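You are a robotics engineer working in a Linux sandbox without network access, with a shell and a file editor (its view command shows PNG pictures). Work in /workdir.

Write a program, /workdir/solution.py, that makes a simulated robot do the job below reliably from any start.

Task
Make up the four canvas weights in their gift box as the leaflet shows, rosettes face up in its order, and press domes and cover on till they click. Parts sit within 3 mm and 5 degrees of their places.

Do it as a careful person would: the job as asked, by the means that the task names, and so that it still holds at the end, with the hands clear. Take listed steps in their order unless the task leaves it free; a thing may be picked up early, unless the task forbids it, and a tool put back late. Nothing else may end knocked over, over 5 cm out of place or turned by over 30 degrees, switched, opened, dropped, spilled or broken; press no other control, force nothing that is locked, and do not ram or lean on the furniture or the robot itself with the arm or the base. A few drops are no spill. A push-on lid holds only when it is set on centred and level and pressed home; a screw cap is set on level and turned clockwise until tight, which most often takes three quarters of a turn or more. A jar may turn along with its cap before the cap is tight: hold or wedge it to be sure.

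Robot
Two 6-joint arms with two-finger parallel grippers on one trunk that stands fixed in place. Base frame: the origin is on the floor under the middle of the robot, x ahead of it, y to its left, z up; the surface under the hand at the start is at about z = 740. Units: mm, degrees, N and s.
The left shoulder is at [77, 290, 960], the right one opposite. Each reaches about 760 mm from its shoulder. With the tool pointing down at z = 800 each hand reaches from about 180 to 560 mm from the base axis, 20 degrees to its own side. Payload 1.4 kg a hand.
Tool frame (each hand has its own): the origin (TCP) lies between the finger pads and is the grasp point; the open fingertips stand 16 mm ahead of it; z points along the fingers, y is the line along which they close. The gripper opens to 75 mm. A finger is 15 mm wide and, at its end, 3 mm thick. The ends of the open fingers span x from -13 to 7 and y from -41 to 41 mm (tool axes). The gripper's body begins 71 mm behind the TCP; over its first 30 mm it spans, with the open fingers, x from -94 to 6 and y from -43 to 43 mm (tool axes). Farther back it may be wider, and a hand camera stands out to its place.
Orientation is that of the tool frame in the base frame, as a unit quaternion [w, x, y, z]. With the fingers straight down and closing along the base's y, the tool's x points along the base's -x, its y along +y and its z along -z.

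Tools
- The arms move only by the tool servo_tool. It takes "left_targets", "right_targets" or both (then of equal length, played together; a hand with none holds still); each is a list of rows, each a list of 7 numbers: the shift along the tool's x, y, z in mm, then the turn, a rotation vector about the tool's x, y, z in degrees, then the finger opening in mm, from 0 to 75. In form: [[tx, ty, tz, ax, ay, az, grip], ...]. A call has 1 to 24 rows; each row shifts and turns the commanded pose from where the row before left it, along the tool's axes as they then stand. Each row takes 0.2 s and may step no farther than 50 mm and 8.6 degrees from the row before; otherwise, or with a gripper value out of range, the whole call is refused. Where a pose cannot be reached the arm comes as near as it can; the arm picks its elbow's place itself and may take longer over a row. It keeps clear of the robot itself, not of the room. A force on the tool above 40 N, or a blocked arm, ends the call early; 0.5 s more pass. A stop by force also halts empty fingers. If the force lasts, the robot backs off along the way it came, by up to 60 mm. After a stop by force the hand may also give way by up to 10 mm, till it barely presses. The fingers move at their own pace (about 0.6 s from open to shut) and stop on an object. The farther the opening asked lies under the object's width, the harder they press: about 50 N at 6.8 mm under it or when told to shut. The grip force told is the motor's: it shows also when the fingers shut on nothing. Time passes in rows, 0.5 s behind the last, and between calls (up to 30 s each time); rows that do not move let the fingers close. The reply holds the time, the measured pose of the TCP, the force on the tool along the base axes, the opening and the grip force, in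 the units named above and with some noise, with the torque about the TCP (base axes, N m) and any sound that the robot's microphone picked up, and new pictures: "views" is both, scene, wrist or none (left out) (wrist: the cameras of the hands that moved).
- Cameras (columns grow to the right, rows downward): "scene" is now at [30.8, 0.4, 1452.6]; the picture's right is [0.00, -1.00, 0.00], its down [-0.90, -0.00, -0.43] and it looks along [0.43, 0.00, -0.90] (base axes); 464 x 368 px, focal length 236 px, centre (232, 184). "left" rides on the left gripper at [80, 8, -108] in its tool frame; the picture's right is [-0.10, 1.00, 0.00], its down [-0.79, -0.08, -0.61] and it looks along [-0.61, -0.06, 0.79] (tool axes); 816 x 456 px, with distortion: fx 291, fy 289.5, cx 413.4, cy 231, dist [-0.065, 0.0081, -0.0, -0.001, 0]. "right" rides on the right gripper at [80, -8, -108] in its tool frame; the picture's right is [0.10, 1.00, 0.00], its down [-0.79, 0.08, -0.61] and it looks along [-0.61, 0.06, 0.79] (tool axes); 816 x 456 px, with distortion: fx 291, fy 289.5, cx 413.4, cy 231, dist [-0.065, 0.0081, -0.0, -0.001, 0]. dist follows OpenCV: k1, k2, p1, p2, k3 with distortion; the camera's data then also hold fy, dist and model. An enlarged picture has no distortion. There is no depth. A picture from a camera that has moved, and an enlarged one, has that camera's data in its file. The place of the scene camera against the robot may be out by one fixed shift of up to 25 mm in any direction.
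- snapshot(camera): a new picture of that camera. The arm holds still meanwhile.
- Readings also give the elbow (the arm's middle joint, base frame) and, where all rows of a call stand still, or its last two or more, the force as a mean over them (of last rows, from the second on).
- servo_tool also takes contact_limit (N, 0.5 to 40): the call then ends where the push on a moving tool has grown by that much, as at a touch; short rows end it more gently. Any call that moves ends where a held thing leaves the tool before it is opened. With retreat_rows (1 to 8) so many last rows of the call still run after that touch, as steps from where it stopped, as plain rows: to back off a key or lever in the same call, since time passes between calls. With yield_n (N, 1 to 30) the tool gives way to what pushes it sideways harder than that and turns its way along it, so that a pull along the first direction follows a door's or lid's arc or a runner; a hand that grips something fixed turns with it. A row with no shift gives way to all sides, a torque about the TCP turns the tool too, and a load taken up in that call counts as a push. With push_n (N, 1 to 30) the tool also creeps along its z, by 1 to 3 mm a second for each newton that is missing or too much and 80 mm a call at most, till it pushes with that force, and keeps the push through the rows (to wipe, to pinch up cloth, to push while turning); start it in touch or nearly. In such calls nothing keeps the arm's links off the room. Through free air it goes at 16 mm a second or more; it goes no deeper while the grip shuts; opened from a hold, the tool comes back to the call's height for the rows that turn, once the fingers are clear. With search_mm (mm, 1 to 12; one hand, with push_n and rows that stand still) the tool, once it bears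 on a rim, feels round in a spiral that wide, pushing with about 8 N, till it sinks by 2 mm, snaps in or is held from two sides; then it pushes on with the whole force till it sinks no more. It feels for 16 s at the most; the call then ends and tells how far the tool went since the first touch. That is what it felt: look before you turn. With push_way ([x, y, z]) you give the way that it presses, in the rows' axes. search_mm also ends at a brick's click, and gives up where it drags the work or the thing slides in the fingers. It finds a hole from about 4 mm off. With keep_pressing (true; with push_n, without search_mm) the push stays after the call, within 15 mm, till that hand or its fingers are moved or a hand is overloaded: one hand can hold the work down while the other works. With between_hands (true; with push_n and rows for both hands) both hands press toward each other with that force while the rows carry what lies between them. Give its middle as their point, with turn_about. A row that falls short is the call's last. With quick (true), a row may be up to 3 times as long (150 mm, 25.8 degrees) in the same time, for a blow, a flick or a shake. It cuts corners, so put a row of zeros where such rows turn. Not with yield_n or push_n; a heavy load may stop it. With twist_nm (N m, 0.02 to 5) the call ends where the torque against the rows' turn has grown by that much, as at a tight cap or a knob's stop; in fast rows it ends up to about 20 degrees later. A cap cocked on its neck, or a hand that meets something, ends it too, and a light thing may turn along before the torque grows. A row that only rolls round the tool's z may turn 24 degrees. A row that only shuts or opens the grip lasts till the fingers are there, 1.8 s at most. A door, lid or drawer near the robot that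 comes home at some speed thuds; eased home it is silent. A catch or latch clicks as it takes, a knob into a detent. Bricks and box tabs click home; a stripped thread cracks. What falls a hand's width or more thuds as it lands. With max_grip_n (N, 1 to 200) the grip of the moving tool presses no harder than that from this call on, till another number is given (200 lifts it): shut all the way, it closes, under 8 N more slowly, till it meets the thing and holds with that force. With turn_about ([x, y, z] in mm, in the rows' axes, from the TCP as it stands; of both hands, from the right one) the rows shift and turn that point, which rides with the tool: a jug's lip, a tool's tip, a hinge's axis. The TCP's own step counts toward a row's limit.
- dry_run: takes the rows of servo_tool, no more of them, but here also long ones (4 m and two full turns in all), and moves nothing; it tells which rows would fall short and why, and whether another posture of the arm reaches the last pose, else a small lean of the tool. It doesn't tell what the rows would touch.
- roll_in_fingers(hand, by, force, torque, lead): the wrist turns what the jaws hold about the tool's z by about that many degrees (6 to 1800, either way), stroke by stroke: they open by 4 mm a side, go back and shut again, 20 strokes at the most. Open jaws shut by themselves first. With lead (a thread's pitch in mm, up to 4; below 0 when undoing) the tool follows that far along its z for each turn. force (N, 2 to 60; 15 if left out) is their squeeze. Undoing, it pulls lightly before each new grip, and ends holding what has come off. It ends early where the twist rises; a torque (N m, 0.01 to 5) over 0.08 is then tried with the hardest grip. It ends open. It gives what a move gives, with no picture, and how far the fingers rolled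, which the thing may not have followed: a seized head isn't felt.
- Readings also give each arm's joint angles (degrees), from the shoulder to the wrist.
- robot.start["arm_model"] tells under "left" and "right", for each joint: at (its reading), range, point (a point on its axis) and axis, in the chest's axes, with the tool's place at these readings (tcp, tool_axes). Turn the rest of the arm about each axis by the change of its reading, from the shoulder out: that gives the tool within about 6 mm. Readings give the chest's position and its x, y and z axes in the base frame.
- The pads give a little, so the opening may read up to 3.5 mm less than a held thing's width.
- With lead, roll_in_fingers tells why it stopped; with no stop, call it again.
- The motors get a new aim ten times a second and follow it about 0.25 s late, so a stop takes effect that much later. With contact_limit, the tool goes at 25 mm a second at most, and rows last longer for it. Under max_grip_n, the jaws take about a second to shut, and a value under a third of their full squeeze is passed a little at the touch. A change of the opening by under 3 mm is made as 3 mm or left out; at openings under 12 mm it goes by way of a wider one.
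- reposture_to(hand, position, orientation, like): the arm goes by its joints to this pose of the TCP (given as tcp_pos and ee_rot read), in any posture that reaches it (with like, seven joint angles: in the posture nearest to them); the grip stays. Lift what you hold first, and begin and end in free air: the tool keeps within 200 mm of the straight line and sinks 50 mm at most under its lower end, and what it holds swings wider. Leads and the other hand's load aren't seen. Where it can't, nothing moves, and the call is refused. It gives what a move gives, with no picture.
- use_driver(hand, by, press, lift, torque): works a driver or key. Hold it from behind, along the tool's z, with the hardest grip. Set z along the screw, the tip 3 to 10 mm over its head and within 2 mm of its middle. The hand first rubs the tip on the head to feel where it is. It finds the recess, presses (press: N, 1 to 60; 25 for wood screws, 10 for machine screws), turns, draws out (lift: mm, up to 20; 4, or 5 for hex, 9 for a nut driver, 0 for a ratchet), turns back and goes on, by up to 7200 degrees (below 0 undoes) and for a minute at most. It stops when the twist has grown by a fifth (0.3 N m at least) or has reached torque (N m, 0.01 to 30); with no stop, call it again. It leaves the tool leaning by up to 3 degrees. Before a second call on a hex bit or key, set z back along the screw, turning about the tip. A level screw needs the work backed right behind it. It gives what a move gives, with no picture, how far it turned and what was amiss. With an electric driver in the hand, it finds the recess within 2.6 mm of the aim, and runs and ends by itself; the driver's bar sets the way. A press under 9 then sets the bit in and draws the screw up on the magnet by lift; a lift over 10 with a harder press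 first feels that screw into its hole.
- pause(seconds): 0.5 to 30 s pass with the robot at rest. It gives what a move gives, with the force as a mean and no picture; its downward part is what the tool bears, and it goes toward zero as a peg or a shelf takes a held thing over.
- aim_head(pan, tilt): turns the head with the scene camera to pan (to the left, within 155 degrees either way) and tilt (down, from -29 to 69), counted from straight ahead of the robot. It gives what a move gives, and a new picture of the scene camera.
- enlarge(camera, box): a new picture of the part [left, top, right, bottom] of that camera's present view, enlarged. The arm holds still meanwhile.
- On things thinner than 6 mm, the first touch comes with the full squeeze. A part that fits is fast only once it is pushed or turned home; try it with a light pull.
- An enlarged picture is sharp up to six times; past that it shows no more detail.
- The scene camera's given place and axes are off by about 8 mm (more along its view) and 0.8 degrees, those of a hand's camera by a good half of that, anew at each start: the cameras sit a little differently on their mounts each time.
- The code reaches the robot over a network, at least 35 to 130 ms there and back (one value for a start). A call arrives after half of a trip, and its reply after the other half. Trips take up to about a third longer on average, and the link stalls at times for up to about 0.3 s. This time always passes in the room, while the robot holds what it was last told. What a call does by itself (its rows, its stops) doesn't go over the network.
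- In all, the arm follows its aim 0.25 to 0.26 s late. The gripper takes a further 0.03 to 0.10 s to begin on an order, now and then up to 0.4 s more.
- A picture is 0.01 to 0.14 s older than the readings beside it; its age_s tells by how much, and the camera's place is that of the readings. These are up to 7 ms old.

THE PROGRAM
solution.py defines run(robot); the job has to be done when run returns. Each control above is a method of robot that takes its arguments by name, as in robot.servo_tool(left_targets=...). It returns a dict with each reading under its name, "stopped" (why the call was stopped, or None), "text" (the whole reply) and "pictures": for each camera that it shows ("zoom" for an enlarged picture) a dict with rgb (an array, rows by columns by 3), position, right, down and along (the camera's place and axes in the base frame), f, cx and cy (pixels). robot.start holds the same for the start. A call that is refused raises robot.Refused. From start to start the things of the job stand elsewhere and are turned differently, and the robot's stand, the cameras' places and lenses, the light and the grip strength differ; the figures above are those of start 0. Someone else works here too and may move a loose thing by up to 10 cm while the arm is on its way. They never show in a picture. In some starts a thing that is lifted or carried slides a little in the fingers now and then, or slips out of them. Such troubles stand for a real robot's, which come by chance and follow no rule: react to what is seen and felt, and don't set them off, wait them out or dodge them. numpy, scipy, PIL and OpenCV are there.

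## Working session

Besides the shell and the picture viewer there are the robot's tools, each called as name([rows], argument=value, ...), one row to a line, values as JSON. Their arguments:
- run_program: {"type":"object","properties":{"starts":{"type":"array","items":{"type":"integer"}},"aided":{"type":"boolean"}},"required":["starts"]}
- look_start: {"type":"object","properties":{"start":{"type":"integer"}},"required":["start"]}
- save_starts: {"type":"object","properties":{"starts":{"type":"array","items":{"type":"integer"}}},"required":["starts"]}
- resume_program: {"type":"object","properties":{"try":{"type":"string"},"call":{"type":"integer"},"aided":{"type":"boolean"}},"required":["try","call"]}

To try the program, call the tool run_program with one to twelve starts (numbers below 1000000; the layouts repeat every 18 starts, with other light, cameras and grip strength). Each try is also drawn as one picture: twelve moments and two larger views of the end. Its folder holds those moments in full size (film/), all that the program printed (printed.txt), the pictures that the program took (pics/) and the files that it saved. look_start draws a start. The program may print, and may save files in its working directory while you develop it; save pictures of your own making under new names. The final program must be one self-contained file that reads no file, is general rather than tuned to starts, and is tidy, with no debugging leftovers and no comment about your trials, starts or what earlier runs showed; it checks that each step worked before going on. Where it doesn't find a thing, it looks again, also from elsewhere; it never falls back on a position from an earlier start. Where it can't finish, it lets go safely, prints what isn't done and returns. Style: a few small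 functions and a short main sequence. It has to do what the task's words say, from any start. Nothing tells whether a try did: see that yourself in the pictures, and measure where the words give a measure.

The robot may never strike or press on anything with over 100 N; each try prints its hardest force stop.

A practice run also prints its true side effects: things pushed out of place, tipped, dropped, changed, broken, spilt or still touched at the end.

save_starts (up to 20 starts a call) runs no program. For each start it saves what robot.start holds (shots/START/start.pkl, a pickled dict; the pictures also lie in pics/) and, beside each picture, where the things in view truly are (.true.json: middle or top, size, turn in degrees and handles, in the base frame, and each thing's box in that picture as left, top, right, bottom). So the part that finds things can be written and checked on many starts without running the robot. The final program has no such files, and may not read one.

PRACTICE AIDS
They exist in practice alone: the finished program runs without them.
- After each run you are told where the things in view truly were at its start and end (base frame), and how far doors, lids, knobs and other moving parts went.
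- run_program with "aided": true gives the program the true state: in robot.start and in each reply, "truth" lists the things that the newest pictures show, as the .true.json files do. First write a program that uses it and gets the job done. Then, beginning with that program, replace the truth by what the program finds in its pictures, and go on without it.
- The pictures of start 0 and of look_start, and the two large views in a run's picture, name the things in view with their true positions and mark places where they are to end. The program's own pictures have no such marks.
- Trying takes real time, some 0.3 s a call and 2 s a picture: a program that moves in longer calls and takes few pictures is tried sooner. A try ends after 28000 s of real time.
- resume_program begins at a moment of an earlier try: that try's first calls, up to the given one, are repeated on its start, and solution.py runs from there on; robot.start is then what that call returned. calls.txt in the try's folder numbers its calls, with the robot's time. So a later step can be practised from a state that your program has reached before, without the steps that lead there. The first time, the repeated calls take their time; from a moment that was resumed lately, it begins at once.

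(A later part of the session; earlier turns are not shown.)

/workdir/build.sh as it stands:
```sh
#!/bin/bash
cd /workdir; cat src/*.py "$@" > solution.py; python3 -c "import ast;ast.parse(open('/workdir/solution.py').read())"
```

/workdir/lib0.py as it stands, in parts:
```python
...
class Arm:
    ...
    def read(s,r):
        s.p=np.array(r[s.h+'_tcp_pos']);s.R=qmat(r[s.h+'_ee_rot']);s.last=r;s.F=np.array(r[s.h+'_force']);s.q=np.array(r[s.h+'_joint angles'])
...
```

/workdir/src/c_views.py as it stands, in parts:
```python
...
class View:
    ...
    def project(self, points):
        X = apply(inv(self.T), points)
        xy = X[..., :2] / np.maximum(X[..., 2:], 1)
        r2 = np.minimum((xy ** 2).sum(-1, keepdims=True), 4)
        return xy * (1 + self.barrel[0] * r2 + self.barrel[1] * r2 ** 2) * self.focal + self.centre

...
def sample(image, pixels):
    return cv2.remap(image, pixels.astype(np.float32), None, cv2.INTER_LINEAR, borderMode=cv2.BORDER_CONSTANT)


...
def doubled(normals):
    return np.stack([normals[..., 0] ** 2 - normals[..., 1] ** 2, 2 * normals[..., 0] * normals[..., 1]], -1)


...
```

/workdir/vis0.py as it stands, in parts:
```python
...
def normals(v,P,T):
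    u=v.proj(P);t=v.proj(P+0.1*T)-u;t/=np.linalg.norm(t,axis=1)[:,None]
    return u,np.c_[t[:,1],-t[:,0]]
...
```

```bash
cd /workdir && cat src/c_views.py src/d_arm.py
```

```text
# ---------------------------------------------------------------- pictures

# Ranges of hue (degrees), saturation and brightness (the table's is 1).
TINTS = {"red": (340, 372, 0.5, 1, 0.15, 9), "yellow": (38, 66, 0.5, 1, 0.3, 9), "green": (90, 165, 0.4, 1, 0.12, 9),
         "blue": (205, 240, 0.6, 1, 0.2, 9), "purple": (250, 305, 0.35, 1, 0.04, 9), "gold": (22, 60, 0.25, 1, 0.15, 1.2),
         "navy": (205, 250, 0.2, 0.62, 0.08, 0.9), "grey": (0, 360, 0, 0.2, 0.3, 9), "pale": (0, 360, 0, 0.42, 0.4, 9)}


def camera_pose(picture):
    T = pose(picture["position"])
    T[:3, :3] = Rotation.from_matrix(np.c_[picture["right"], picture["down"], picture["along"]]).as_matrix()
    return T


class View:
    """A picture with its camera's pose; free marks the pixels that the fingers do not hide."""

    def __init__(self, picture, correction=np.eye(4), white=None):
        self.image, self.white = picture["rgb"].astype(np.float32), white
        self.T = correction @ camera_pose(picture)
        self.focal = np.array([picture["f"], picture.get("fy", picture["f"])])
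        self.centre = np.array([picture["cx"], picture["cy"]])
        self.barrel = picture.get("dist", (0, 0))[:2]
        self.size = np.array(self.image.shape[1::-1])
        self.free = np.ones(self.image.shape[:2], np.float32)

    def project(self, points):
        X = apply(inv(self.T), points)
        xy = X[..., :2] / np.maximum(X[..., 2:], 1)
        r2 = np.minimum((xy ** 2).sum(-1, keepdims=True), 4)
        return xy * (1 + self.barrel[0] * r2 + self.barrel[1] * r2 ** 2) * self.focal + self.centre

    def scale(self, point):
        """Pixels per millimetre at a point."""
        return self.focal[0] / norm(point - self.T[:3, 3])

    def frame(self, points):
        """The box, within the picture, that holds these points."""
        pixels = self.project(points)
        low = np.clip(pixels.min(0), 0, self.size - 24)
        return [int(v) for v in np.r_[low, np.clip(pixels.max(0), low + 24, self.size)]]

    def table_colour(self):
        colours = self.image[self.free > 0]
        return np.median(colours[colours.sum(1) >= np.median(colours.sum(1))], axis=0)

    def tint(self, name):
        """Marks the pixels of this tint."""
        first, last, dull, rich, dark, bright = TINTS[name]
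        white = self.table_colour() if self.white is None else self.white
        hue, saturation, value = cv2.split(cv2.cvtColor(np.float32(self.image / white), cv2.COLOR_RGB2HSV))
        return self.free * (((hue - first) % 360 <= last - first) & (saturation >= dull) & (saturation <= rich)
                            & (value >= dark) & (value <= bright))

    def tinted(self, name, points):
        """The share of these points that show this tint."""
        pixels = self.project(points)[None]
        return sample(self.tint(name), pixels).sum() / max(sample(self.free, pixels).sum(), 0.4 * len(points))

    def edge_offsets(self, pixels, normals, reach):
        """How far along each normal the nearest clear edge lies, and how clear it is (0 to 1)."""
        steps = np.arange(-reach - 3, reach + 3.01, 0.5)
        lines = pixels[:, None] + steps[:, None] * normals[:, None]
        profile = sum(sample(self.image, lines + aside * normals[:, None, ::-1] * [-1, 1]) for aside in (-1.5, 0, 1.5)) / 3
        slope = 2 * norm(gaussian_filter1d(profile, 2, axis=1, order=1), axis=2) / (profile.mean((1, 2))[:, None] + 25)
        peak = (slope >= np.roll(slope, 1, 1)) & (slope > np.roll(slope, -1, 1)) & (abs(steps) <= reach) & (slope > 0.015)
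        clear = peak * np.tanh(slope / 0.06)
        best = (clear * np.exp(-(steps / reach) ** 2)).argmax(1).clip(1, len(steps) - 2)
        a, b, c = (slope[np.arange(len(best)), best + k] for k in (-1, 0, 1))
        offsets = steps[best] + 0.25 * (a - c) / np.minimum(a - 2 * b + c, -1e-6)
        return offsets.clip(-reach, reach), clear[np.arange(len(best)), best]


def sample(image, pixels):
    return cv2.remap(image, pixels.astype(np.float32), None, cv2.INTER_LINEAR, borderMode=cv2.BORDER_CONSTANT)


def edge_field(image, blur):
    """Each pixel's edge direction as a vector of twice its angle, of length 0 (flat) to 1 (clear edge)."""
    smooth = cv2.GaussianBlur(image, (0, 0), 0.8)
    light = 8 * (smooth.mean(2, keepdims=True) + 25)
    gx, gy = cv2.Sobel(smooth, -1, 1, 0) / light, cv2.Sobel(smooth, -1, 0, 1) / light
    field = np.dstack([(gx * gx - gy * gy).sum(2), (2 * gx * gy).sum(2)])
    field /= (gx * gx + gy * gy).sum(2, keepdims=True) + 0.04 ** 2
    return cv2.GaussianBlur(field, (0, 0), blur)


def doubled(normals):
    return np.stack([normals[..., 0] ** 2 - normals[..., 1] ** 2, 2 * normals[..., 0] * normals[..., 1]], -1)


def outline(view, shape, T, others=()):
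    """The shape's edge points that the view shows, with their pixels and normals."""
    points = apply(T, shape.points)
    toward = view.T[:3, 3] - points
    steps = np.r_[0.3, np.arange(1, 20, 0.7), np.arange(20, 90, 1.5)]
    rays = points[:, None] + toward[:, None] / norm(toward, axis=1)[:, None, None] * steps[:, None]
    pixels = view.project(points)
    shown = (sample(view.free, pixels[None])[0] > 0.99) & ((pixels > 5) & (pixels < view.size - 6)).all(1)
    for other, place in [(shape, T), *others]:
        shown &= ~other.inside(apply(inv(place), rays)).any(1)
    along = view.project(apply(T, shape.points + 0.1 * shape.tangents)) - pixels
    normals = along[:, ::-1] * [1, -1] / (norm(along, axis=1)[:, None] + 1e-9)
    return shape.points[shown], pixels[shown], normals[shown]


def align(view, shape, poses, others=(), step=1.0):
    """Of these poses, which lie step apart, the one whose edges lie best on the picture's."""
    T = poses[len(poses) // 2]
    points, _, normals = outline(view, shape, T, others)
    if len(points) < 12:
        return T
    keep = slice(None, None, len(points) // 150 + 1)
    field = edge_field(view.image, 0.4 * step * view.scale(T[:3, 3])) * view.free[..., None]
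    placed = points[keep] @ poses[:, :3, :3].transpose(0, 2, 1) + poses[:, None, :3, 3]
    return poses[(sample(field, view.project(placed)) * doubled(normals[keep])).sum((1, 2)).argmax()]


def fit(view, shape, T, spread, others=(), reaches=(1.5, 1, 0.7, 0.5), prior=None):
    """Refines T on the picture's edges; spread says how far it may lie from the prior.
    Returns the pose and the share of the outline that the picture bears out."""
    prior = T if prior is None else prior
    support = 0.0
    for reach in reaches:
        points, pixels, normals = outline(view, shape, T, others)
        if len(points) < 12:
            return T, 0.0
        reach = max(2.0, reach * view.scale(T[:3, 3]))
        offsets, clear = view.edge_offsets(pixels, normals, reach)
        moved = [view.project(apply(T @ pose(step[:3], step[3:]), points)) for step in 0.01 * np.eye(6)]
        slopes = 100 * ((np.array(moved) - pixels) * normals).sum(2).T
        stiff, away, step = np.diag(1 / np.square(spread)), twist(inv(prior) @ T), np.zeros(6)
        for softness in (1, 0.5, 0.25, 0.2):
            weights = 0.5 * clear ** 2 / (1 + ((slopes @ step - offsets) / (softness * reach)) ** 2) ** 2
            step = np.linalg.solve(slopes.T * weights @ slopes + stiff, slopes.T * weights @ offsets - stiff @ away)
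        T = T @ pose(step[:3], step[3:])
        support = np.mean((abs(slopes @ step - offsets) < 1.0) & (clear > 0))
    return T, support


# ---------------------------------------------------------------- arms

JOINTS = [0, 1, 3, 4, 5, 6]
TIP = pose((1, 0, 16))
CAMERA = np.array([79.0, 0.0, -124.0])
SLACK = np.array([0.35, 0.75, 0.5, 0.3, 0.45, 0.45])
GIVE = np.array([0.75, 0.85, 0.75, 3.8, 5.0, 5.0])
FINGER_PARTS = ([(-6, 0, 1), (6, 0, 1), (6, 3.5, 1), (-32, 0, -29), (8, 0, -29), (8, 8.5, -29)],
                [(-32, 0, -29), (8, 0, -29), (8, 8.5, -29), (-75, 0, -80), (15, 0, -80), (15, 45, -80)])


class Arm:
    """One arm. Poses are those of the fingertips, corrected for the errors of the joint readings."""

    def __init__(self, robot, side):
        self.robot, self.side, self.sign = robot, side, 1 if side == "left" else -1
        model, chest = robot.start["arm_model"][side], pose(robot.start["chest position"])
        chest[:3, :3] = np.transpose(robot.start["chest axes"])
        self.zero, self.limits = np.array(model["at"])[JOINTS], np.array(model["range"])[JOINTS]
        self.pivots = apply(chest, model["point"])[JOINTS]
        self.axes = np.array([axis / norm(axis) for axis in np.array(model["axis"])[JOINTS] @ chest[:3, :3].T])
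        self.tool = chest @ pose(model["tcp"], Rotation.from_matrix(np.transpose(model["tool_axes"])).as_rotvec(degrees=True))
        self.offsets, self.stand, self.mount = np.zeros(6), np.eye(4), np.eye(4)
        self.take(robot.start)
        self.command, self.opening = self.read, 75
        self.lens, self.white, self.sounds = robot.start["pictures"][side], None, []
        self.lens_to_tool = inv(self.read)

    def take(self, reply):
        """Keeps the readings of a reply."""
        self.reply = reply
        if extra(reply): note(**extra(reply))  #D
        self.read = pose(reply[self.side + "_tcp_pos"],
                         Rotation.from_quat(np.roll(reply[self.side + "_ee_rot"], -1)).as_rotvec(degrees=True))
        self.q = self.solve(self.read, np.array(reply[self.side + "_joint angles"])[JOINTS])[0]
        self.width, self.force = reply[self.side + "_grip_width"], np.array(reply[self.side + "_force"])

    def chain(self, q):
        """The tool's pose at these joint angles, with the joints' pivots and axes."""
        T, pivots, axes = np.eye(4), [], []
        for pivot, axis, angle in zip(self.pivots, self.axes, q - self.zero):
            pivots.append(apply(T, pivot))
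            axes.append(T[:3, :3] @ axis)
            step = pose(turn=axis * angle)
            step[:3, 3] = pivot - step[:3, :3] @ pivot
            T = T @ step
        return T @ self.tool, np.array(pivots), np.array(axes)

    def solve(self, goal, q):
        """The joint angles, from q on, that bring the tool nearest to goal, and by how much they miss it."""
        for _ in range(30):
            T, pivots, axes = self.chain(q)
            miss = np.r_[goal[:3, 3] - T[:3, 3], 200 * np.radians(twist(goal @ inv(T))[3:])]
            if norm(miss) < 0.02:
                break
            slopes = np.c_[np.cross(axes, T[:3, 3] - pivots), 200 * axes]
            step = np.degrees(slopes @ np.linalg.solve(slopes.T @ slopes + 25 * np.eye(6), miss))
            q = np.clip(q + step / max(1, abs(step).max() / 25), *self.limits.T)
        return q, norm(miss)

    def joints_for(self, goal, q=None):
        q, miss = self.solve(inv(self.stand) @ goal @ inv(TIP), (self.q if q is None else q) + self.offsets)
        return q - self.offsets, miss

    def tip_at(self, q):
        return self.stand @ self.chain(q + self.offsets)[0] @ TIP

    @property
    def tip(self):
        return self.tip_at(self.q)

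    def strain(self, goal):
        """How awkward it is to reach goal: 0 is easy, infinite is out of reach or against the robot itself."""
        shoulder = self.pivots[0, :2]
        radius = norm(goal[:2, 3] - shoulder)
        outward = (goal[:2, 3] - shoulder) / radius
        tilt = np.degrees(np.arcsin(-goal[2, 0]))
        aside = abs(goal[:2, 1] @ outward)
        nearest = 165 + (6 * tilt + 15 * aside if tilt >= 0 else 2 * tilt + 30 * aside)
        if not nearest < radius < 680 or norm(apply(goal, CAMERA)[:2] - shoulder) < 112:
            return np.inf
        q, miss = self.joints_for(goal, self.guess(goal))
        room = min((q - self.limits[:, 0]).min(), (self.limits[:, 1] - q).min())
        if miss > 0.3 or room < 4 or q[2] < 28:
            return np.inf
        return 0.15 * max(0, 60 - q[2]) + 0.3 * max(0, 12 - room) + 0.01 * abs(q[5])

    # ---- moving

    def play(self, postures, **options):
        """Commands the joints through these postures."""
        rows = []
        for q in postures:
            goal = self.chain(q)[0]
            step = twist(inv(self.command) @ goal)
            count = int(max(norm(step[:3]) / 45, norm(step[3:]) / 8)) + 1
            for left in range(count, 0, -1):
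                following = between(self.command, goal, 1 / left)
                rows.append([*map(float, twist(inv(self.command) @ following)), float(self.opening)])
                self.command = following
        for first in range(0, len(rows), 24):
            self.take(self.robot.servo_tool(**{self.side + "_targets": rows[first:first + 24]}, **options))
            reason = self.reply["stopped"] or next((key for key in self.reply if "out of reach" in key), None)
            if reason:
                self.command = self.read
                raise Trouble(f"the {self.side} arm stopped: {reason}")

    def glide(self, *goals, step=30, **options):
        """Moves along straight lines through the goals, leading each joint by the slack of its friction."""
        q, here, postures = self.q, self.tip, []
        lead = np.clip(self.solve(self.command, q)[0] - q, -SLACK, SLACK)
        for goal in goals:
            way = twist(inv(here) @ goal)
            count = int(max(norm(way[:3]) / step, norm(way[3:]) / 7)) + 1
            for k in range(1, count + 1):
                following = self.joints_for(between(here, goal, k / count), q)[0]
                lead = np.clip(lead + (following - q) * SLACK / 0.06, -SLACK, SLACK)
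                q = following
                postures.append(q + lead)
            here = goal
        self.play(postures, **options)

    def travel(self, goal, height):
        """Rises to height, swings over by the joints and comes down to goal."""
        ends = [T.copy() for T in (self.tip, goal)]
        for T in ends:
            T[2, 3] = max(T[2, 3], height)
        first = self.joints_for(ends[0])[0]
        last = self.joints_for(ends[1], self.guess(ends[1]))[0]
        way = [self.tip_at(q) for q in np.linspace(first, last, int(abs(last - first).max() / 6) + 2)]
        for T in way:
            T[2, 3] = max(T[2, 3], height)
        self.glide(*way, goal, step=40)

    def guess(self, goal):
        """A posture with the elbow up from which to solve for goal."""
        bearing = azimuth_of(goal[:3, 3] - self.pivots[0])
        roll = (azimuth_of(-goal[:3, 0]) - bearing + 180) % 360 - 180
        return np.clip([-bearing, 35, 75, 65, 90, roll], *self.limits.T)

    def settle(self, goal, within=(1.0, 1.0), tries=5):
        """Goes to goal and corrects until the tips lie within so much of it (sideways, in height)."""
        for _ in range(tries):
            self.glide(goal)
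            miss = self.tip[:3, 3] - goal[:3, 3]
            if norm(miss[:2]) < within[0] and abs(miss[2]) < within[1]:
                return True
        return False

    def lean_on(self, goal, forces):
        """Commands the soft joints beyond goal so that the tips push straight down with each of these forces in turn."""
        q = self.joints_for(goal)[0]
        T, pivots, axes = self.chain(q)
        levers = np.cross(axes, (T @ TIP)[:3, 3] - pivots) @ -UP / 1000
        self.play([q + GIVE * levers * force + SLACK * np.clip(levers * force * 5, -1, 1) for force in forces])

    def grip(self, opening, force=200):
        self.opening = opening
        self.take(self.robot.servo_tool(**{self.side + "_targets": [[0.0] * 6 + [float(opening)]]}, max_grip_n=force))

    def park(self):
        goal = hand_pose((100, 560 * self.sign, 965), 80 * self.sign, 0)
        if norm(self.tip[:3, 3] - goal[:3, 3]) > 30:
            self.travel(goal, 900)

    # ---- seeing

    def correction(self, read, q):
        """From where a camera of this hand is said to be to where it is."""
        return self.tip_at(q) @ self.mount @ inv(read @ TIP)

    def look(self, points=None):
        """A picture of the hand's camera, enlarged on these points."""
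        correction = self.correction(self.read, self.q)
        if points is None:
            picture = self.robot.snapshot(camera=self.side)["pictures"][self.side]
        else:
            box = View(self.lens, correction @ self.read @ self.lens_to_tool).frame(points)
            picture = self.robot.enlarge(camera=self.side, box=box)["pictures"]["zoom"]
        view = View(picture, correction, self.white)
        for part, side in product(FINGER_PARTS, (-1, 1)):
            pixels = view.project(apply(self.tip, (np.array(part) + [0, self.width / 2, 0]) * [1, side, 1]))
            cv2.fillConvexPoly(view.free, cv2.convexHull(pixels.clip(-9000, 9000).astype(np.int32)), 0)
        return view

    def find_fingers(self):
        """Learns from the fingertips in its picture how the camera sits on the hand."""
        view = self.look(apply(self.tip, list(product((-14, 14), (-55, 55), (-25, 12)))))
        view.free[:] = 1
        fingers = finger_outline(self.width)
        seen = align(view, fingers, self.tip @ variations((12, 9, 14, 0, 0, 0), 1))
        seen, support = fit(view, fingers, seen, (5, 5, 5, 0.3, 0.3, 0.5))
        if support > 0.6:
            self.mount = inv(seen) @ self.tip @ self.mount
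        return support > 0.6

    def calibrate(self, sights, box, box_spread):
        """Fits joint offsets and stand so that all sights (joints, box as seen from the tips) show one level box."""
        def misses(x):
            self.offsets, self.stand = x[:6], pose(x[6:9], [*x[9:11], 0])
            found = box @ pose([*x[11:13], 0], UP * x[13])
            seen = [twist(inv(found) @ self.tip_at(q) @ T) / (1, 1, 1, 0.4, 0.25, 0.2) for q, T in sights]
            return np.r_[np.ravel(seen), x / (0.7, 0.7, 0.7, 4, 4, 4, 8, 8, 8, 0.7, 0.7, box_spread, box_spread, 5)]
        result = least_squares(misses, np.zeros(14), loss="soft_l1", f_scale=2)
        misses(result.x)
        return box @ pose([*result.x[11:13], 0], UP * result.x[13])


def hand_points(opening):
    """Points on the outside of a hand, in the frame of its fingertips."""
    sections = ((0, -5, 5, 3), (-8, -12, 6, 4), (-16, -20, 6, 6), (-24, -27, 7, 7), (-32, -34, 7, 10), (-45, -48, 8, 18), (-60, -65, 10, 28))
    fingers = [(x, side * (opening / 2 + y), z) for z, back, front, thick in sections
               for x in np.linspace(back, front, 6) for y in (0, thick) for side in (-1, 1)]
    body = list(product((-96, -45, 12), (-55, 0, 55), (-87, -150, -240)))
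    camera = CAMERA + np.array(list(product((-20, 0, 20), (-30, 0, 30), (-20, 20))))
    return np.vstack([fingers, body, camera])


def around(point, radius, below=0, above=20):
    """The corners of a block round a point."""
    return np.array(point) + list(product((-radius, radius), (-radius, radius), (-below, above)))
```

```bash
cd /workdir && cat src/e_find.py src/f_table.py
```

```text
# ---------------------------------------------------------------- finding things

class Map(View):
    """Views from one place, redrawn as seen straight down at a pixel a millimetre."""

    def __init__(self, views, low, high):
        x, y = np.meshgrid(np.arange(low[0], high[0]), np.arange(high[1], low[1], -1))
        self.ground = np.dstack([x, y, np.full(x.shape, TABLE)]).astype(np.float32)
        total, count = 0, 0
        for view in views:
            pixels = view.project(self.ground)
            shown = sample(view.free, pixels) > 0.99
            blurred = cv2.GaussianBlur(view.image, (0, 0), 0.35 * view.scale(self.ground.mean((0, 1))))
            total, count = total + sample(blurred, pixels) * shown[..., None], count + shown
        eye = views[0].T[:3, 3]
        super().__init__(dict(rgb=total / np.maximum(count, 1)[..., None], position=eye, right=(1, 0, 0), down=(0, -1, 0),
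                              along=(0, 0, -1), f=eye[2] - TABLE, cx=eye[0] - low[0], cy=high[1] - eye[1]))
        self.free = cv2.erode(np.float32(count > 0), np.ones((5, 5)))
        self.field = edge_field(self.image, 0.8) * self.free[..., None]
        self.white = self.table_colour() if views[0].white is None else views[0].white

    def layer(self, image, z):
        """An image of this map, for things at height z."""
        return sample(image, self.project(self.ground + np.float32(UP * z)))

    def share(self, name, inner, outer, z):
        """For each place, the share of a ring round it that has this tint."""
        r = np.hypot(*np.mgrid[-outer:outer + 1, -outer:outer + 1])
        ring = np.float32((r >= inner) & (r <= outer))
        tinted, shown = (cv2.filter2D(self.layer(mask, z), -1, ring / ring.sum(), borderType=0)
                         for mask in (self.tint(name), self.free))
        return tinted / np.maximum(shown, 0.6)

    def votes(self, shape, z=0.0, yaws=(0,), pitch=1):
        """For each place, how well the shape's edges are borne out there, and at which yaw."""
        heights = np.round(shape.points[:, 2] / 2) * 2 if np.ptp(shape.points[:, 2]) < 50 else np.round(shape.points[:, 2] / 12) * 12
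        layers = {h: cv2.blur(self.layer(self.field, z + h), (2 * pitch - 1,) * 2)[::pitch, ::pitch] for h in set(heights)}
        reach = int(norm(shape.points[:, :2], axis=1).max() / pitch) + 2
        scores = []
        for yaw in yaws:
            spin = pose(turn=UP * yaw)
            cells = np.round(apply(spin, shape.points)[:, :2] * [1, -1] / pitch).astype(int) + reach
            ways = doubled(apply(spin, shape.tangents)[:, 1::-1]) / len(cells)
            score = 0
            for (h, layer), part in product(layers.items(), (0, 1)):
                kernel = np.zeros((2 * reach + 1,) * 2, np.float32)
                np.add.at(kernel, tuple(cells[heights == h, ::-1].T), ways[heights == h, part])
                score = score + cv2.filter2D(layer[..., part], -1, kernel, borderType=0)
            scores.append(score)
        return [cv2.resize(np.float32(a), tuple(self.size), interpolation=cv2.INTER_NEAREST)
                for a in (np.max(scores, 0), np.array(yaws)[np.argmax(scores, 0)])]

    def peaks(self, score, least, z=0.0, yaws=None):
        """(score, pose) of each peak of a score, best first."""
        score, found = score.copy(), []
        while score.max() > least and len(found) < 8:
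            row, column = np.unravel_index(score.argmax(), score.shape)
            found.append((score.max(), pose(self.ground[row, column] + UP * z, UP * (0 if yaws is None else yaws[row, column]))))
            cv2.circle(score, (int(column), int(row)), 28, 0, -1)
        return found

    def local(self, T):
        """The map's places in the frame of T."""
        return apply(inv(level(T)), self.ground).transpose(2, 0, 1)


def find_round(chart, kind, z=0.0):
    """For each place on the chart, how much it looks like a round part whose foot is z above the table."""
    if kind == "shell":
        return chart.share("purple", 0, 23, z + 12)
    if kind == "slug":
        plain = np.minimum(chart.share("grey", 0, 12, z + 12), 1 - 4 * chart.share("gold", 16, 26, z + 6))
        return chart.votes(SLUG, z)[0] * np.clip(plain * 1.3, 0, 1)
    if kind == "dome":
        ring = chart.share("gold", 19, 26, z + 6) - chart.share("gold", 0, 13, z + 6) - chart.share("gold", 33, 38, z + 6)
        return chart.votes(DOME, z)[0].clip(0) * np.clip(ring * 3, 0, 1)
    rim = chart.share(kind, 11, 18, z + 4) - chart.share(kind, 23, 27, z + 4) / 2
    return rim * np.clip(chart.share("pale", 0, 9, z + 5) * 6, 0, 1)


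def find_box(chart):
    """The box's pose, its long axis either way round."""
    mask = cv2.morphologyEx(chart.layer(chart.tint("navy"), 12), cv2.MORPH_OPEN, np.ones((3, 3)))
    mask = cv2.morphologyEx(np.uint8(mask > 0.5), cv2.MORPH_CLOSE, np.ones((5, 5)))
    for contour in sorted(cv2.findContours(mask, cv2.RETR_EXTERNAL, cv2.CHAIN_APPROX_SIMPLE)[0], key=cv2.contourArea)[::-1]:
        (column, row), (length, width), angle = cv2.minAreaRect(contour)
        if 205 < max(length, width) < 270 and 45 < min(length, width) < 85:
            return pose(chart.ground[int(row), int(column)], UP * (-angle if length > width else 90 - angle))
    return None


# ---------------------------------------------------------------- what lies on the table

# grip: height of the fingertips above the foot; seat: height of the foot in the box; rim: how far above
# the seat the foot meets the part below it; least: lowest score that counts as a find.
Kind = namedtuple("Kind", "shape radius height grip seat rim least")
KINDS = {"shell": Kind(SHELL, 24, 20, 7.5, 10, 6, 0.75), "slug": Kind(SLUG, 15, 12, 5.5, 14, 11, 0.25),
         "dome": Kind(DOME, 24, 19, 3.5, 25, 5, 0.35), **{colour: Kind(DISC, 18.5, 6, 0.7, 26, 4, 0.7) for colour in COLOURS}}
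Plan = namedtuple("Plan", "cost arm tilt start end")
STAND = 14.0
CARRY = TABLE + 62


class Part:
    def __init__(self, name, T):
        self.name, self.kind, self.T = name, KINDS[name], T


class Table:
    """Where the box, the cover, the leaflet and the loose parts are, and what is in the box."""

    def __init__(self, robot):
        self.robot = robot
        self.head = View(robot.aim_head(pan=0, tilt=60)["pictures"]["scene"])
        self.correction = np.eye(4)
        self.box = self.cover = self.leaflet = self.chart = None
        self.loose, self.placed = [], []

    def head_pictures(self):
        tiles = [np.array([x, y, TABLE]) + list(product((-165, 165), (-150, 150), (0, 20)))
                 for x in (310, 610) for y in (-405, -135, 135, 405)]
        return [self.robot.enlarge(camera="scene", box=self.head.frame(tile))["pictures"]["zoom"] for tile in tiles]

    def head_chart(self, pictures):
        return Map([View(picture, self.correction) for picture in pictures], (150, -550), (790, 550))

    def assembly(self):
        """The box with all that is in it, as one shape."""
        return joined([(BOX, np.eye(4))] + [(part.kind.shape, part.T) for part in self.placed])

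    def track_box(self, view, others=()):
        """Brings the box's pose up to date from a view in which it lies near where it was."""
        shape, spread = self.assembly(), (3, 3, 2, 0.4, 0.4, 1)
        T, support = fit(view, shape, self.box, spread, others, (2, 1.5, 1, 0.7, 0.5))
        if support < 0.6:
            T = align(view, shape, self.box @ variations((12, 12, 3.6, 0, 0, 4), (1.2, 1.2, 1.2, 1, 1, 1)), others, 1.2)
            T, support = fit(view, shape, T, spread, others)
        note(box=support, moved=(T - self.box)[:3, 3])  #D
        if support < 0.45:
            raise Trouble("the box is not where it was")
        self.box = T

    def find_leaflet(self, chart):
        score, yaws = chart.votes(LEAFLET, 0, np.arange(-30, 31, 2), 2)
        found = chart.peaks(score * (chart.ground[..., 0] > self.box[0, 3] + 60), 0.3, 0, yaws)
        self.leaflet = found[0][1] if found else None

    def off_leaflet(self, chart):
        if self.leaflet is None:
            return chart.free
        x, y, _ = chart.local(self.leaflet)
        return chart.free * ((x < -5) | (abs(y) > 225 + x / 3))

    def find_cover(self, chart):
        x, y, _ = chart.local(self.box)
        chart.field *= (self.off_leaflet(chart) * ((abs(x) > 125) | (abs(y) > 38)))[..., None]
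        score, yaws = chart.votes(COVER, 0, np.arange(0, 180, 3), 2)
        found = chart.peaks(score, 0.33, 0, yaws)
        return found[0][1] if found else None

    def find_parts(self, chart):
        """The loose round parts that the chart shows."""
        x, y, _ = chart.local(self.box)
        vacant = self.off_leaflet(chart) * ((abs(x) > 118) | (abs(y) > 30))
        parts = []
        for name in (*COLOURS, "shell", "dome", "slug"):
            z = STAND if name in COLOURS else 0
            score = find_round(chart, name, z) * vacant
            if name not in COLOURS:
                score *= chart.share("grey", 32, 38, 0) > 0.3
            left = (1 if name in COLOURS else 4) - sum(part.name == name for part in self.placed)
            for _, T in chart.peaks(score, KINDS[name].least, z)[:left]:
                parts.append(Part(name, T))
                vacant *= np.hypot(*chart.local(T)[:2]) > KINDS[name].radius + 10
        return parts

    def clearance(self, points, without=()):
        """How far these points keep from the things on the table."""
        blocks = [] if "box" in without else [(self.box, (118, 30), 0, 16)]
        blocks += [(self.box @ part.T, (0, 0), part.kind.radius, part.kind.height) for part in self.placed if part not in without]
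        blocks += [(part.T, (0, 0), part.kind.radius, part.kind.height) for part in self.loose if part not in without]
        if self.cover is not None and "cover" not in without:
            blocks.append((self.cover, np.array(COVER_SIZE[:2]) / 2, 0, COVER_SIZE[2]))
        gaps = []
        for T, half, radius, top in blocks:
            X = apply(inv(T), points)
            gaps.append(np.maximum(norm(np.maximum(abs(X[:, :2]) - half, 0), axis=1) - radius, 2 * (X[:, 2] - top) + 8).min())
        if self.leaflet is not None:
            x, y, z = apply(inv(self.leaflet), points).T
            gaps.append(np.maximum(0.4 * z - x, abs(y) - 225).min() - 5)
        return min(gaps, default=99)

    def cost(self, arm, goal, opening, without=()):
        """How awkward it is for the arm to come down to goal with its fingers so wide."""
        points = apply(goal, hand_points(opening))
        gap = self.clearance(points, without)
        if gap < 3 or points[-18:, 2].min() < TABLE + 15:
            return np.inf
        cost = arm.strain(goal) + 0.5 * max(0, 14 - gap)
        return cost if cost == np.inf or arm.strain(raised(goal, CARRY + 5 - goal[2, 3])) < np.inf else np.inf

    def best_grip(self, arm, tip, tilt, opening, without=()):
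        """(cost, azimuth) of the easiest way to have the fingertips at tip."""
        bearing = azimuth_of(tip - arm.pivots[0])
        return min((self.cost(arm, hand_pose(tip, bearing + roll, tilt), opening, without), bearing + roll)
                   for roll in (-108, -90, -75, -60, -45, -30, -15, 0, 15, 30, 45, 60, 75, 90, 108))

    def plan(self, arms, part, goal):
        """The easiest way to carry a part to the place goal."""
        plans, width = [Plan(np.inf, None, 0, 0, 0)], 2 * part.kind.radius
        hosts = [other for other in self.placed if norm((self.box @ other.T)[:2, 3] - goal[:2]) < 10]
        tip = goal + UP * (part.kind.grip + (part.kind.rim - 2 if goal[2] > TABLE + 5 else 0))
        for tilt, arm in product((0, 10, -12, 20, -24, 28, 35, 41), arms):
            if min(plan.cost for plan in plans) < 0.1 * abs(tilt):
                break
            here, start = self.best_grip(arm, part.T[:3, 3] + UP * part.kind.grip, tilt, width + 18, [part])
            if here < np.inf:
                there, end = self.best_grip(arm, tip, tilt, width + 9, [part, "box", *hosts])
                plans.append(Plan(here + there + 0.1 * abs(tilt), arm, tilt, start, end))
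        return min(plans, key=lambda plan: plan.cost)
```

```bash
cd /workdir && cat src/g_job.py xdev.py exp14.py dv.py mont.py
```

```text
# ---------------------------------------------------------------- getting ready

def box_by_dots(view, box, order):
    """The box's pose from its coloured dots, in a view that may be some degrees out."""
    chart = Map([view], box[:2, 3] - 190, box[:2, 3] + 190)
    dots, pixels = [], []
    for colour, x in zip(order, POCKETS):
        for _, T in chart.peaks(chart.share(colour, 0, 12, 10) * (chart.share("navy", 17, 26, 12) > 0.4), 0.55, 10)[:1]:
            dots.append((x, 0, 10))
            pixels.append(view.project(T[:3, 3]))
    if len(dots) < 3:
        return None

    def misses(x):
        return np.r_[(view.project(apply(box @ pose(x[:3], x[3:]), dots)) - pixels).ravel() / 3, x / (15, 15, 15, 2.5, 2.5, 2.5)]
    x = least_squares(misses, np.zeros(6), loss="soft_l1").x
    return box @ pose(x[:3], x[3:])


def lookout(arm, table, point, roll, tilt):
    """A pose well above the table from which the hand's camera faces the point, or None."""
    azimuth = azimuth_of(point - arm.pivots[0]) + roll
    for distance in (230, 280, 330):
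        T = hand_pose((0, 0, 0), azimuth, tilt)
        T[:3, 3] = point + 35 * heading(azimuth) - apply(T, CAMERA + distance * np.array([-0.61, 0, 0.79]))
        T[2, 3] = max(T[2, 3], TABLE + 75)
        if arm.strain(T) < 6 and table.clearance(apply(T, hand_points(75))) > 30:
            return T
    return None


def calibrate(arm, table, order, trust):
    """Looks at the box from several sides to learn the errors of the arm's readings."""
    sights, fingers = [], False
    for roll, tilt in ((0, 10), (45, 0), (25, 25), (-25, 25), (-45, 0), (0, -10), (20, 5), (-20, 5)):
        goal = lookout(arm, table, table.box[:3, 3], roll, tilt)
        if goal is None or fingers and len(sights) > 5:
            continue
        arm.travel(goal, TABLE + 75)
        fingers = fingers or arm.find_fingers()
        view = arm.look(apply(table.box, list(product((-160, 160), (-70, 70), (0, 16)))))
        arm.white = view.table_colour() if arm.white is None else arm.white
        box = box_by_dots(view, table.box, order) if fingers else None
        if box is None:
            continue
        box = align(view, BOX, box @ variations((3, 3, 9, 4, 0, 0), (1.5, 1.5, 1.5, 2, 1, 1)), step=1.5)
        box, support = fit(view, BOX, box, (20, 20, 20, 4, 4, 4), reaches=(3, 2, 1.5, 1, 0.7, 0.5))
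        note(sup=support); show(view, [(BOX, box)], "cal")  #D
        if support > 0.6:
            sights.append((arm.q, inv(arm.tip) @ box))
            table.box = arm.calibrate(sights, table.box, trust)
    note(arm.side, off=arm.offsets, stand=twist(arm.stand), mount=twist(arm.mount), end=True)  #D
    if len(sights) < 3:
        raise Trouble(f"the {arm.side} hand's camera does not make out the box")


class Job:
    def __init__(self, robot):
        self.arms = [Arm(robot, side) for side in ("left", "right")]
        self.table = Table(robot)
        self.order = None

    def use(self, arm):
        """Takes every other arm out of the way."""
        for other in self.arms:
            if other is not arm:
                other.park()
        return arm

    def get_ready(self):
        """Finds the box, reads its order of colours, calibrates the arms and maps the table."""
        table = self.table
        self.use(None)
        pictures = table.head_pictures()
        chart = table.head_chart(pictures)
        box = find_box(chart)
        if box is None:
            raise Trouble("the box is not in sight")
        seen = align(chart, BOX, box @ variations((24, 24, 30, 0, 0, 2), (1.5, 1.5, 10, 1, 1, 1)), step=2)
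        seen, support = fit(chart, BOX, seen, (10, 10, 15, 0.5, 0.5, 2), reaches=(3, 2, 2, 2))
        self.order = [max(COLOURS, key=lambda colour: chart.tinted(colour, apply(seen, circle(7, 10, x)[:, :3]))) for x in POCKETS]
        note(self.order, seen[:3, 3], sup=support)  #D
        table.box = level(seen, TABLE)
        table.find_leaflet(chart)
        for arm in sorted(self.arms, key=lambda arm: norm(arm.pivots[0, :2] - box[:2, 3])):
            calibrate(self.use(arm), table, self.order, 30 if all(other.white is None for other in self.arms) else 0.5)
        table.correction = level(table.box) @ inv(level(seen))
        self.map_table(table.head_chart(pictures))

    def map_table(self, chart):
        table = self.table
        table.chart = chart
        table.find_leaflet(chart)
        table.loose = table.find_parts(chart)
        table.cover = table.find_cover(chart)
        note("map", " ".join("%s%d,%d" % (p.name[:2], *p.T[:2, 3]) for p in table.loose), table.cover is not None and table.cover[:2, 3], end=True)  #D

    def survey(self):
        self.use(None)
        self.map_table(self.table.head_chart(self.table.head_pictures()))

    # ---- round parts

    def locate(self, arm, part, reach):
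        """Measures a loose part that lies within reach of where it is thought to be."""
        shape, others = part.kind.shape, [(self.table.assembly(), self.table.box)]
        view = arm.look(around(part.T[:3, 3], part.kind.radius + reach + 8))
        T = align(view, shape, level(part.T) @ variations((reach, reach, min(reach, 4), 0, 0, 0), 1), others)
        T, support = fit(view, shape, T, (3, 3, 1.5, 0.3, 0.3, 0.01), others)
        looks = likeness(view, part.name, T)
        note(loc=(T - part.T)[:3, 3], z=T[2, 3] - TABLE, sup=support, looks=looks); show(view, [(shape, T)], part.name, others)  #D
        if support < 0.45 or looks < 0.5:
            raise Trouble(f"the {part.name} part is not where it was")
        part.T = level(T)

    def pick(self, plan, part):
        """Grips a part and lifts it. Returns its pose in the frame of the fingertips."""
        arm, kind = self.use(plan.arm), part.kind

        def hand(height):
            return hand_pose(part.T[:3, 3] + UP * height, plan.start, plan.tilt)
        grip = kind.grip if part.T[2, 3] > TABLE + 8 else max(kind.grip, 0.8 + 5.5 * np.sin(np.radians(abs(plan.tilt))))
        arm.opening = 2 * kind.radius + 18
        arm.travel(hand(kind.height + 20), CARRY)
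        self.locate(arm, part, 18)
        arm.settle(hand(kind.height + 6), (3, 3), 3)
        for _ in range(3):
            arm.settle(hand(grip), (1.5, 0.6), 6)
            self.locate(arm, part, 3)
            miss = arm.tip[:3, 3] - hand(grip)[:3, 3]
            if norm(miss[:2]) < 2.5 and abs(miss[2]) < 1.0:
                break
        else:
            if norm(miss[:2]) > 4 or abs(miss[2]) > 2:
                raise Trouble(f"the fingers do not get round the {part.name} part")
        arm.grip(0, GRIP)
        note(miss=miss, w=arm.width, end=True)  #D
        held = inv(arm.tip) @ pose(part.T[:3, 3], UP * plan.start)
        held[1, 3] = 0
        self.table.loose.remove(part)
        arm.glide(raised(hand(grip), 15), step=5)
        self.check_hold(arm, part)
        return held

    def check_hold(self, arm, part):
        if abs(arm.width - 2 * part.kind.radius + 1) > 3.5:
            raise Trouble(f"the {part.name} part is not in the fingers")

    def lower(self, plan, part, held, seat):
        """Brings the held part over its seat in the box and down into it."""
        arm, kind, table = plan.arm, part.kind, self.table

        def hand(height):
            return pose((table.box @ seat)[:3, 3] + UP * (kind.rim + height) + DEV.get("off", 0), UP * plan.end) @ inv(held)
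        arm.travel(hand(20), CARRY)
        for attempt in range(5):
            self.check_hold(arm, part)
            view = arm.look(around((table.box @ seat)[:3, 3], 52, 10, 35))
            held = self.in_hand(arm, view, part, held)
            table.track_box(view, [(kind.shape, arm.tip @ held)])
            miss = arm.tip[:3, 3] - hand(4)[:3, 3]
            miss = (arm.tip @ held)[:3, 3] - (hand(4) @ held)[:3, 3]
            note(miss=miss, end=True); show(view, [(kind.shape, arm.tip @ held), (table.assembly(), table.box)], "lower")  #D
            if attempt and norm(miss[:2]) < 0.9 + 0.2 * attempt:
                break
            arm.settle(hand(4), (0.8, 1.5), 5)
        arm.glide(hand(-3), step=2)
        view = arm.look(around((table.box @ seat)[:3, 3], 52, 10, 35)); held = self.in_hand(arm, view, part, held); table.track_box(view, [(kind.shape, arm.tip @ held)])  #D
        note(END=(inv(table.box @ seat) @ arm.tip @ held)[:3, 3], end=True); show(view, [(kind.shape, arm.tip @ held), (table.assembly(), table.box)], "end")  #D
        return held

    def in_hand(self, arm, view, part, held):
        """Measures how the part sits between the fingers."""
        shape, others = part.kind.shape, []
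        T = align(view, shape, arm.tip @ held @ variations((3, 0, 4, 0, 6, 0), (1, 1, 1, 1, 2, 1)))
        T, support = fit(view, shape, T, (2, 0.4, 2, 0.4, 3, 0.01), others)
        note(held=twist(inv(held) @ inv(arm.tip) @ T)[[0, 1, 2, 4]], sup=support)  #D
        return inv(arm.tip) @ T

    def let_go(self, arm, width):
        arm.grip(min(75, width + 9))
        arm.glide(raised(arm.tip, 25), step=8)


def likeness(view, name, T):
    """How much of a part's own colour the view shows where the part would be."""
    tint, radius, z = {"shell": ("purple", 19.6, 20), "slug": ("grey", 9, 12), "dome": ("gold", 22.8, 9)}.get(name, (name, 15, 5))
    return view.tinted(tint, apply(T, circle(radius, z)[:, :3]))


GRIP = 20


import pickle
np.set_printoptions(precision=1,suppress=True,linewidth=200)
NSAVE=[0];DEV={};LINE=[];LOG=open('log.txt','a') if __name__!='dv' else None
def fmt(v):
    if isinstance(v,np.ndarray): return '['+' '.join('%.1f'%x for x in v.ravel())+']'
    if isinstance(v,(float,np.floating)): return '%.2f'%v
    return str(v)[:150]
def note(*a,end=False,**k):
    LINE.extend([fmt(x) for x in a]+['%s=%s'%(n,fmt(v)) for n,v in k.items()])
    if end:
        if LOG: LOG.write('%d| '%NSAVE[0]+' '.join(LINE)+'\n');LOG.flush()
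        else: print(' '.join(LINE))
        LINE.clear()
def show(view,items,name,others=()):
    im=cv2.cvtColor(view.image.clip(0,255).astype(np.uint8),cv2.COLOR_RGB2BGR);NSAVE[0]+=1
    if not LOG: return
    pickle.dump(dict(view={k:v for k,v in view.__dict__.items() if k not in('image','free')},rgb=cv2.imencode('.jpg',im,[1,96])[1],free=cv2.imencode('.png',view.free.astype(np.uint8))[1],T=[T for _,T in items],others=[T for _,T in others]),open('v%03d_%s.pkl'%(NSAVE[0],name),'wb'))
    for k,(shape,T) in enumerate(items):
        _,u,_=outline(view,shape,T,[o for j,o in enumerate(items) if j!=k]+list(others))
        for q in u: cv2.circle(im,(int(q[0]*16),int(q[1]*16)),10,[(0,255,0),(0,255,255),(255,255,0)][k%3],-1,cv2.LINE_AA,4)
    cv2.imwrite('v%03d_%s.jpg'%(NSAVE[0],name),im)
def loadview(f):
    d=pickle.load(open(f,'rb'));v=View.__new__(View);v.__dict__.update(d['view']);v.image=cv2.imdecode(d['rgb'],1)[...,::-1].astype(np.float32);v.free=cv2.imdecode(d['free'],0).astype(np.float32);return v,d['T'],d['others']
def extra(r): return {q[:25]:v for q,v in r.items() if not q.startswith(('left_','right_','chest','head','arm_model')) and 'joints allow' not in q and q not in('text','truth','pictures','time') and v is not None}
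def run(robot):
    job=Job(robot);job.get_ready();t=job.table
    for stage in ('shell','slug','disc','dome'):
        for k in range(4):
            name=job.order[k] if stage=='disc' else stage;seat=pose((POCKETS[k],0,KINDS[name].seat));DEV['off']=heading(70*k)*{'disc':(0,1.2,2,3),'dome':(0,1,2,0)}.get(stage,(0,)*4)[k]
            for attempt in range(3):
              try:
                g=(t.box@seat)[:3,3];p=min([p for p in t.loose if p.name==name],key=lambda p:norm(p.T[:3,3]-g));plan=t.plan(job.arms,p,g);a=plan.arm
                note('==',name,k,a.side,plan.cost,plan.tilt,int(plan.start),int(plan.end),end=True)
                held=job.pick(plan,p);held=job.lower(plan,p,held,seat)
                if stage=='dome' and k%2==0:
                    G=a.tip
                    for F in (4,8,12,16,22):
                        a.lean_on(G,[F]*3);note(F,a.force,(a.tip-G)[:3,3])
                    a.glide(a.tip);note(end=True)
                job.let_go(a,2*p.kind.radius)
                v=a.look(around((t.box@seat)[:3,3],52,10,30));t.track_box(v,[(p.kind.shape,t.box@seat)]);o=[(t.assembly(),t.box)]
                T=align(v,p.kind.shape,t.box@seat@pose(UP*2)@variations((5,5,4,6,6,0),(1,1,1,6,6,1)),o);T,sup=fit(v,p.kind.shape,T,(2,2,2,4,4,.01),o);show(v,[(p.kind.shape,T),o[0]],'res')
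                note(RES=twist(inv(t.box@seat)@T)[:5],sup=sup,looks=likeness(v,name,t.box@seat),end=True)
                if stage=='dome' and k%2==1:
                    a.grip(12);G=hand_pose((t.box@seat)[:3,3]+UP*20,plan.end,plan.tilt);a.settle(raised(G,8))
                    for F in (4,8,12,16,22,30):
                        a.lean_on(G,[F]*3);note(F,a.force,(a.tip-G)[:3,3])
                    a.glide(raised(G,25));note(end=True)
                t.placed.append(Part(name,seat));break
              except Trouble as e:
                note('TROUBLE',e,end=True);a.grip(75);job.survey()
    for a in job.arms:
        job.use(a)
        for roll,tilt in ((0,10),(40,0),(-40,0),(0,25)):
            G=lookout(a,t,t.cover[:3,3],roll,tilt)
            if G is not None:
                a.travel(G,TABLE+75);v=a.look(apply(t.cover,list(product((-135,135),(-50,50),(0,40)))));show(v,[(COVER,t.cover)],'cover')
import glob,json,pickle,sys,time
exec(''.join(open(f).read() for f in sorted(glob.glob('/workdir/src/*.py')))+open('/workdir/xdev.py').read())
from mont import mont
def loadpic(png):
    d=json.load(open(png[:-4]+'.json'));d['rgb']=cv2.imread(png)[...,::-1].copy();return d
def true_things(s): 
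    out={}
    for c in ('scene','left','right'):
        for t in json.load(open('/workdir/shots/%d/pics/000_%s.true.json'%(s%18,c)))['things']: out[tuple(t['centre'])]=t
    return list(out.values())
import sys, cv2, numpy as np
def mont(files,out,cols=3,scale=1.0):
    ims=[cv2.imread(f) if isinstance(f,str) else f for f in files]
    ims=[cv2.resize(i,None,fx=scale,fy=scale,interpolation=cv2.INTER_CUBIC if scale>1 else cv2.INTER_AREA) for i in ims]
    h=max(i.shape[0] for i in ims); w=max(i.shape[1] for i in ims)
    rows=(len(ims)+cols-1)//cols
    M=np.zeros((rows*h,cols*w,3),np.uint8)
    for k,i in enumerate(ims):
        if isinstance(files[k],str): cv2.putText(i,files[k].split('/')[-1][:-4],(2,12),0,0.45,(0,255,255),1)
        M[k//cols*h:k//cols*h+i.shape[0],k%cols*w:k%cols*w+i.shape[1]]=i
    cv2.imwrite(out,M)
if __name__=='__main__':
    mont(sys.argv[4:],sys.argv[1],int(sys.argv[2]),float(sys.argv[3]))
```

View /workdir/start0/pics/000_scene.png

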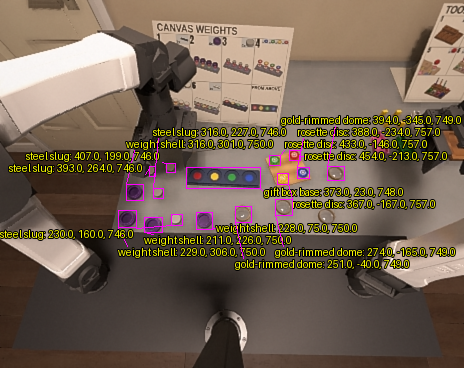

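```bash
cd /workdir && python3 - <<'E'
s=open('src/c_views.py').read()
s=s.replace("""    placed = points[keep] @ poses[:, :3, :3].transpose(0, 2, 1) + poses[:, None, :3, 3]
    return poses[(sample(field, view.project(placed)) * doubled(normals[keep])).sum((1, 2)).argmax()]
""","""    scores = []
    for some in np.array_split(poses, len(poses) // 4000 + 1):
        placed = points[keep] @ some[:, :3, :3].transpose(0, 2, 1) + some[:, None, :3, 3]
        scores.append((sample(field, view.project(placed)) * doubled(normals[keep])).sum((1, 2)))
    return poses[np.concatenate(scores).argmax()]
""")
open('src/c_views.py','w').write(s)
E
./build.sh xdev.py exp14.py
```

```text
(no output)
```

run_program(starts=[15])

```text
start 15: the program ran to its end; ended at 1449 s after 695 calls; force stops 0; side effects: none; picture: runs/020_start15/film.png
truly, at the start (base frame, mm): gift box base middle [415.0, 11.0, 748.0], turned -92.0 degrees; weight shell middle [260.0, 212.0, 750.0], turned 125.0 degrees; steel slug middle [593.0, 257.0, 746.0], turned -149.0 degrees; rosette disc middle [565.0, -161.0, 757.0], turned -87.0 degrees; weight shell middle [322.0, 121.0, 750.0], turned -41.0 degrees; steel slug middle [277.0, 41.0, 746.0], turned -21.0 degrees; rosette disc middle [492.0, -95.0, 757.0], turned -87.0 degrees; weight shell middle [283.0, -28.0, 750.0], turned 59.0 degrees; steel slug middle [403.0, 191.0, 746.0], turned -62.0 degrees; rosette disc middle [562.0, -92.0, 757.0], turned -87.0 degrees; weight shell middle [422.0, 270.0, 750.0], turned -89.0 degrees; steel slug middle [286.0, 310.0, 746.0], turned -24.0 degrees; rosette disc middle [495.0, -165.0, 757.0], turned -87.0 degrees; gold-rimmed dome middle [456.0, -326.0, 749.0], turned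 -40.0 degrees; gold-rimmed dome middle [243.0, -271.0, 749.0], turned -101.0 degrees; gold-rimmed dome middle [370.0, -180.0, 749.0], turned -18.0 degrees
truly, at the end (base frame, mm): gift box base middle [432.0, 37.0, 748.0], turned -92.0 degrees; weight shell middle [260.0, 212.0, 750.0], turned 125.0 degrees; steel slug middle [593.0, 257.0, 746.0], turned -149.0 degrees; weight shell middle [322.0, 121.0, 750.0], turned -41.0 degrees; steel slug middle [277.0, 41.0, 746.0], turned -21.0 degrees; rosette disc middle [492.0, -95.0, 757.0], turned -87.0 degrees; weight shell middle [283.0, -28.0, 750.0], turned 59.0 degrees; steel slug middle [403.0, 191.0, 746.0], turned -62.0 degrees; rosette disc middle [561.0, -90.0, 757.0], turned -100.0 degrees; weight shell middle [422.0, 270.0, 750.0], turned -89.0 degrees; steel slug middle [286.0, 310.0, 746.0], turned -24.0 degrees; rosette disc middle [495.0, -165.0, 757.0], turned -87.0 degrees; gold-rimmed dome middle [456.0, -326.0, 749.0], turned -40.0 degrees; gold-rimmed dome middle [243.0, -271.0, 749.0], turned -101.0 degrees; gold-rimmed dome middle [370.0, -180.0, 749.0], turned -18.0 degrees; gold-rimmed dome middle [370.0, -311.0, 749.0], turned -119.0 degrees
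```

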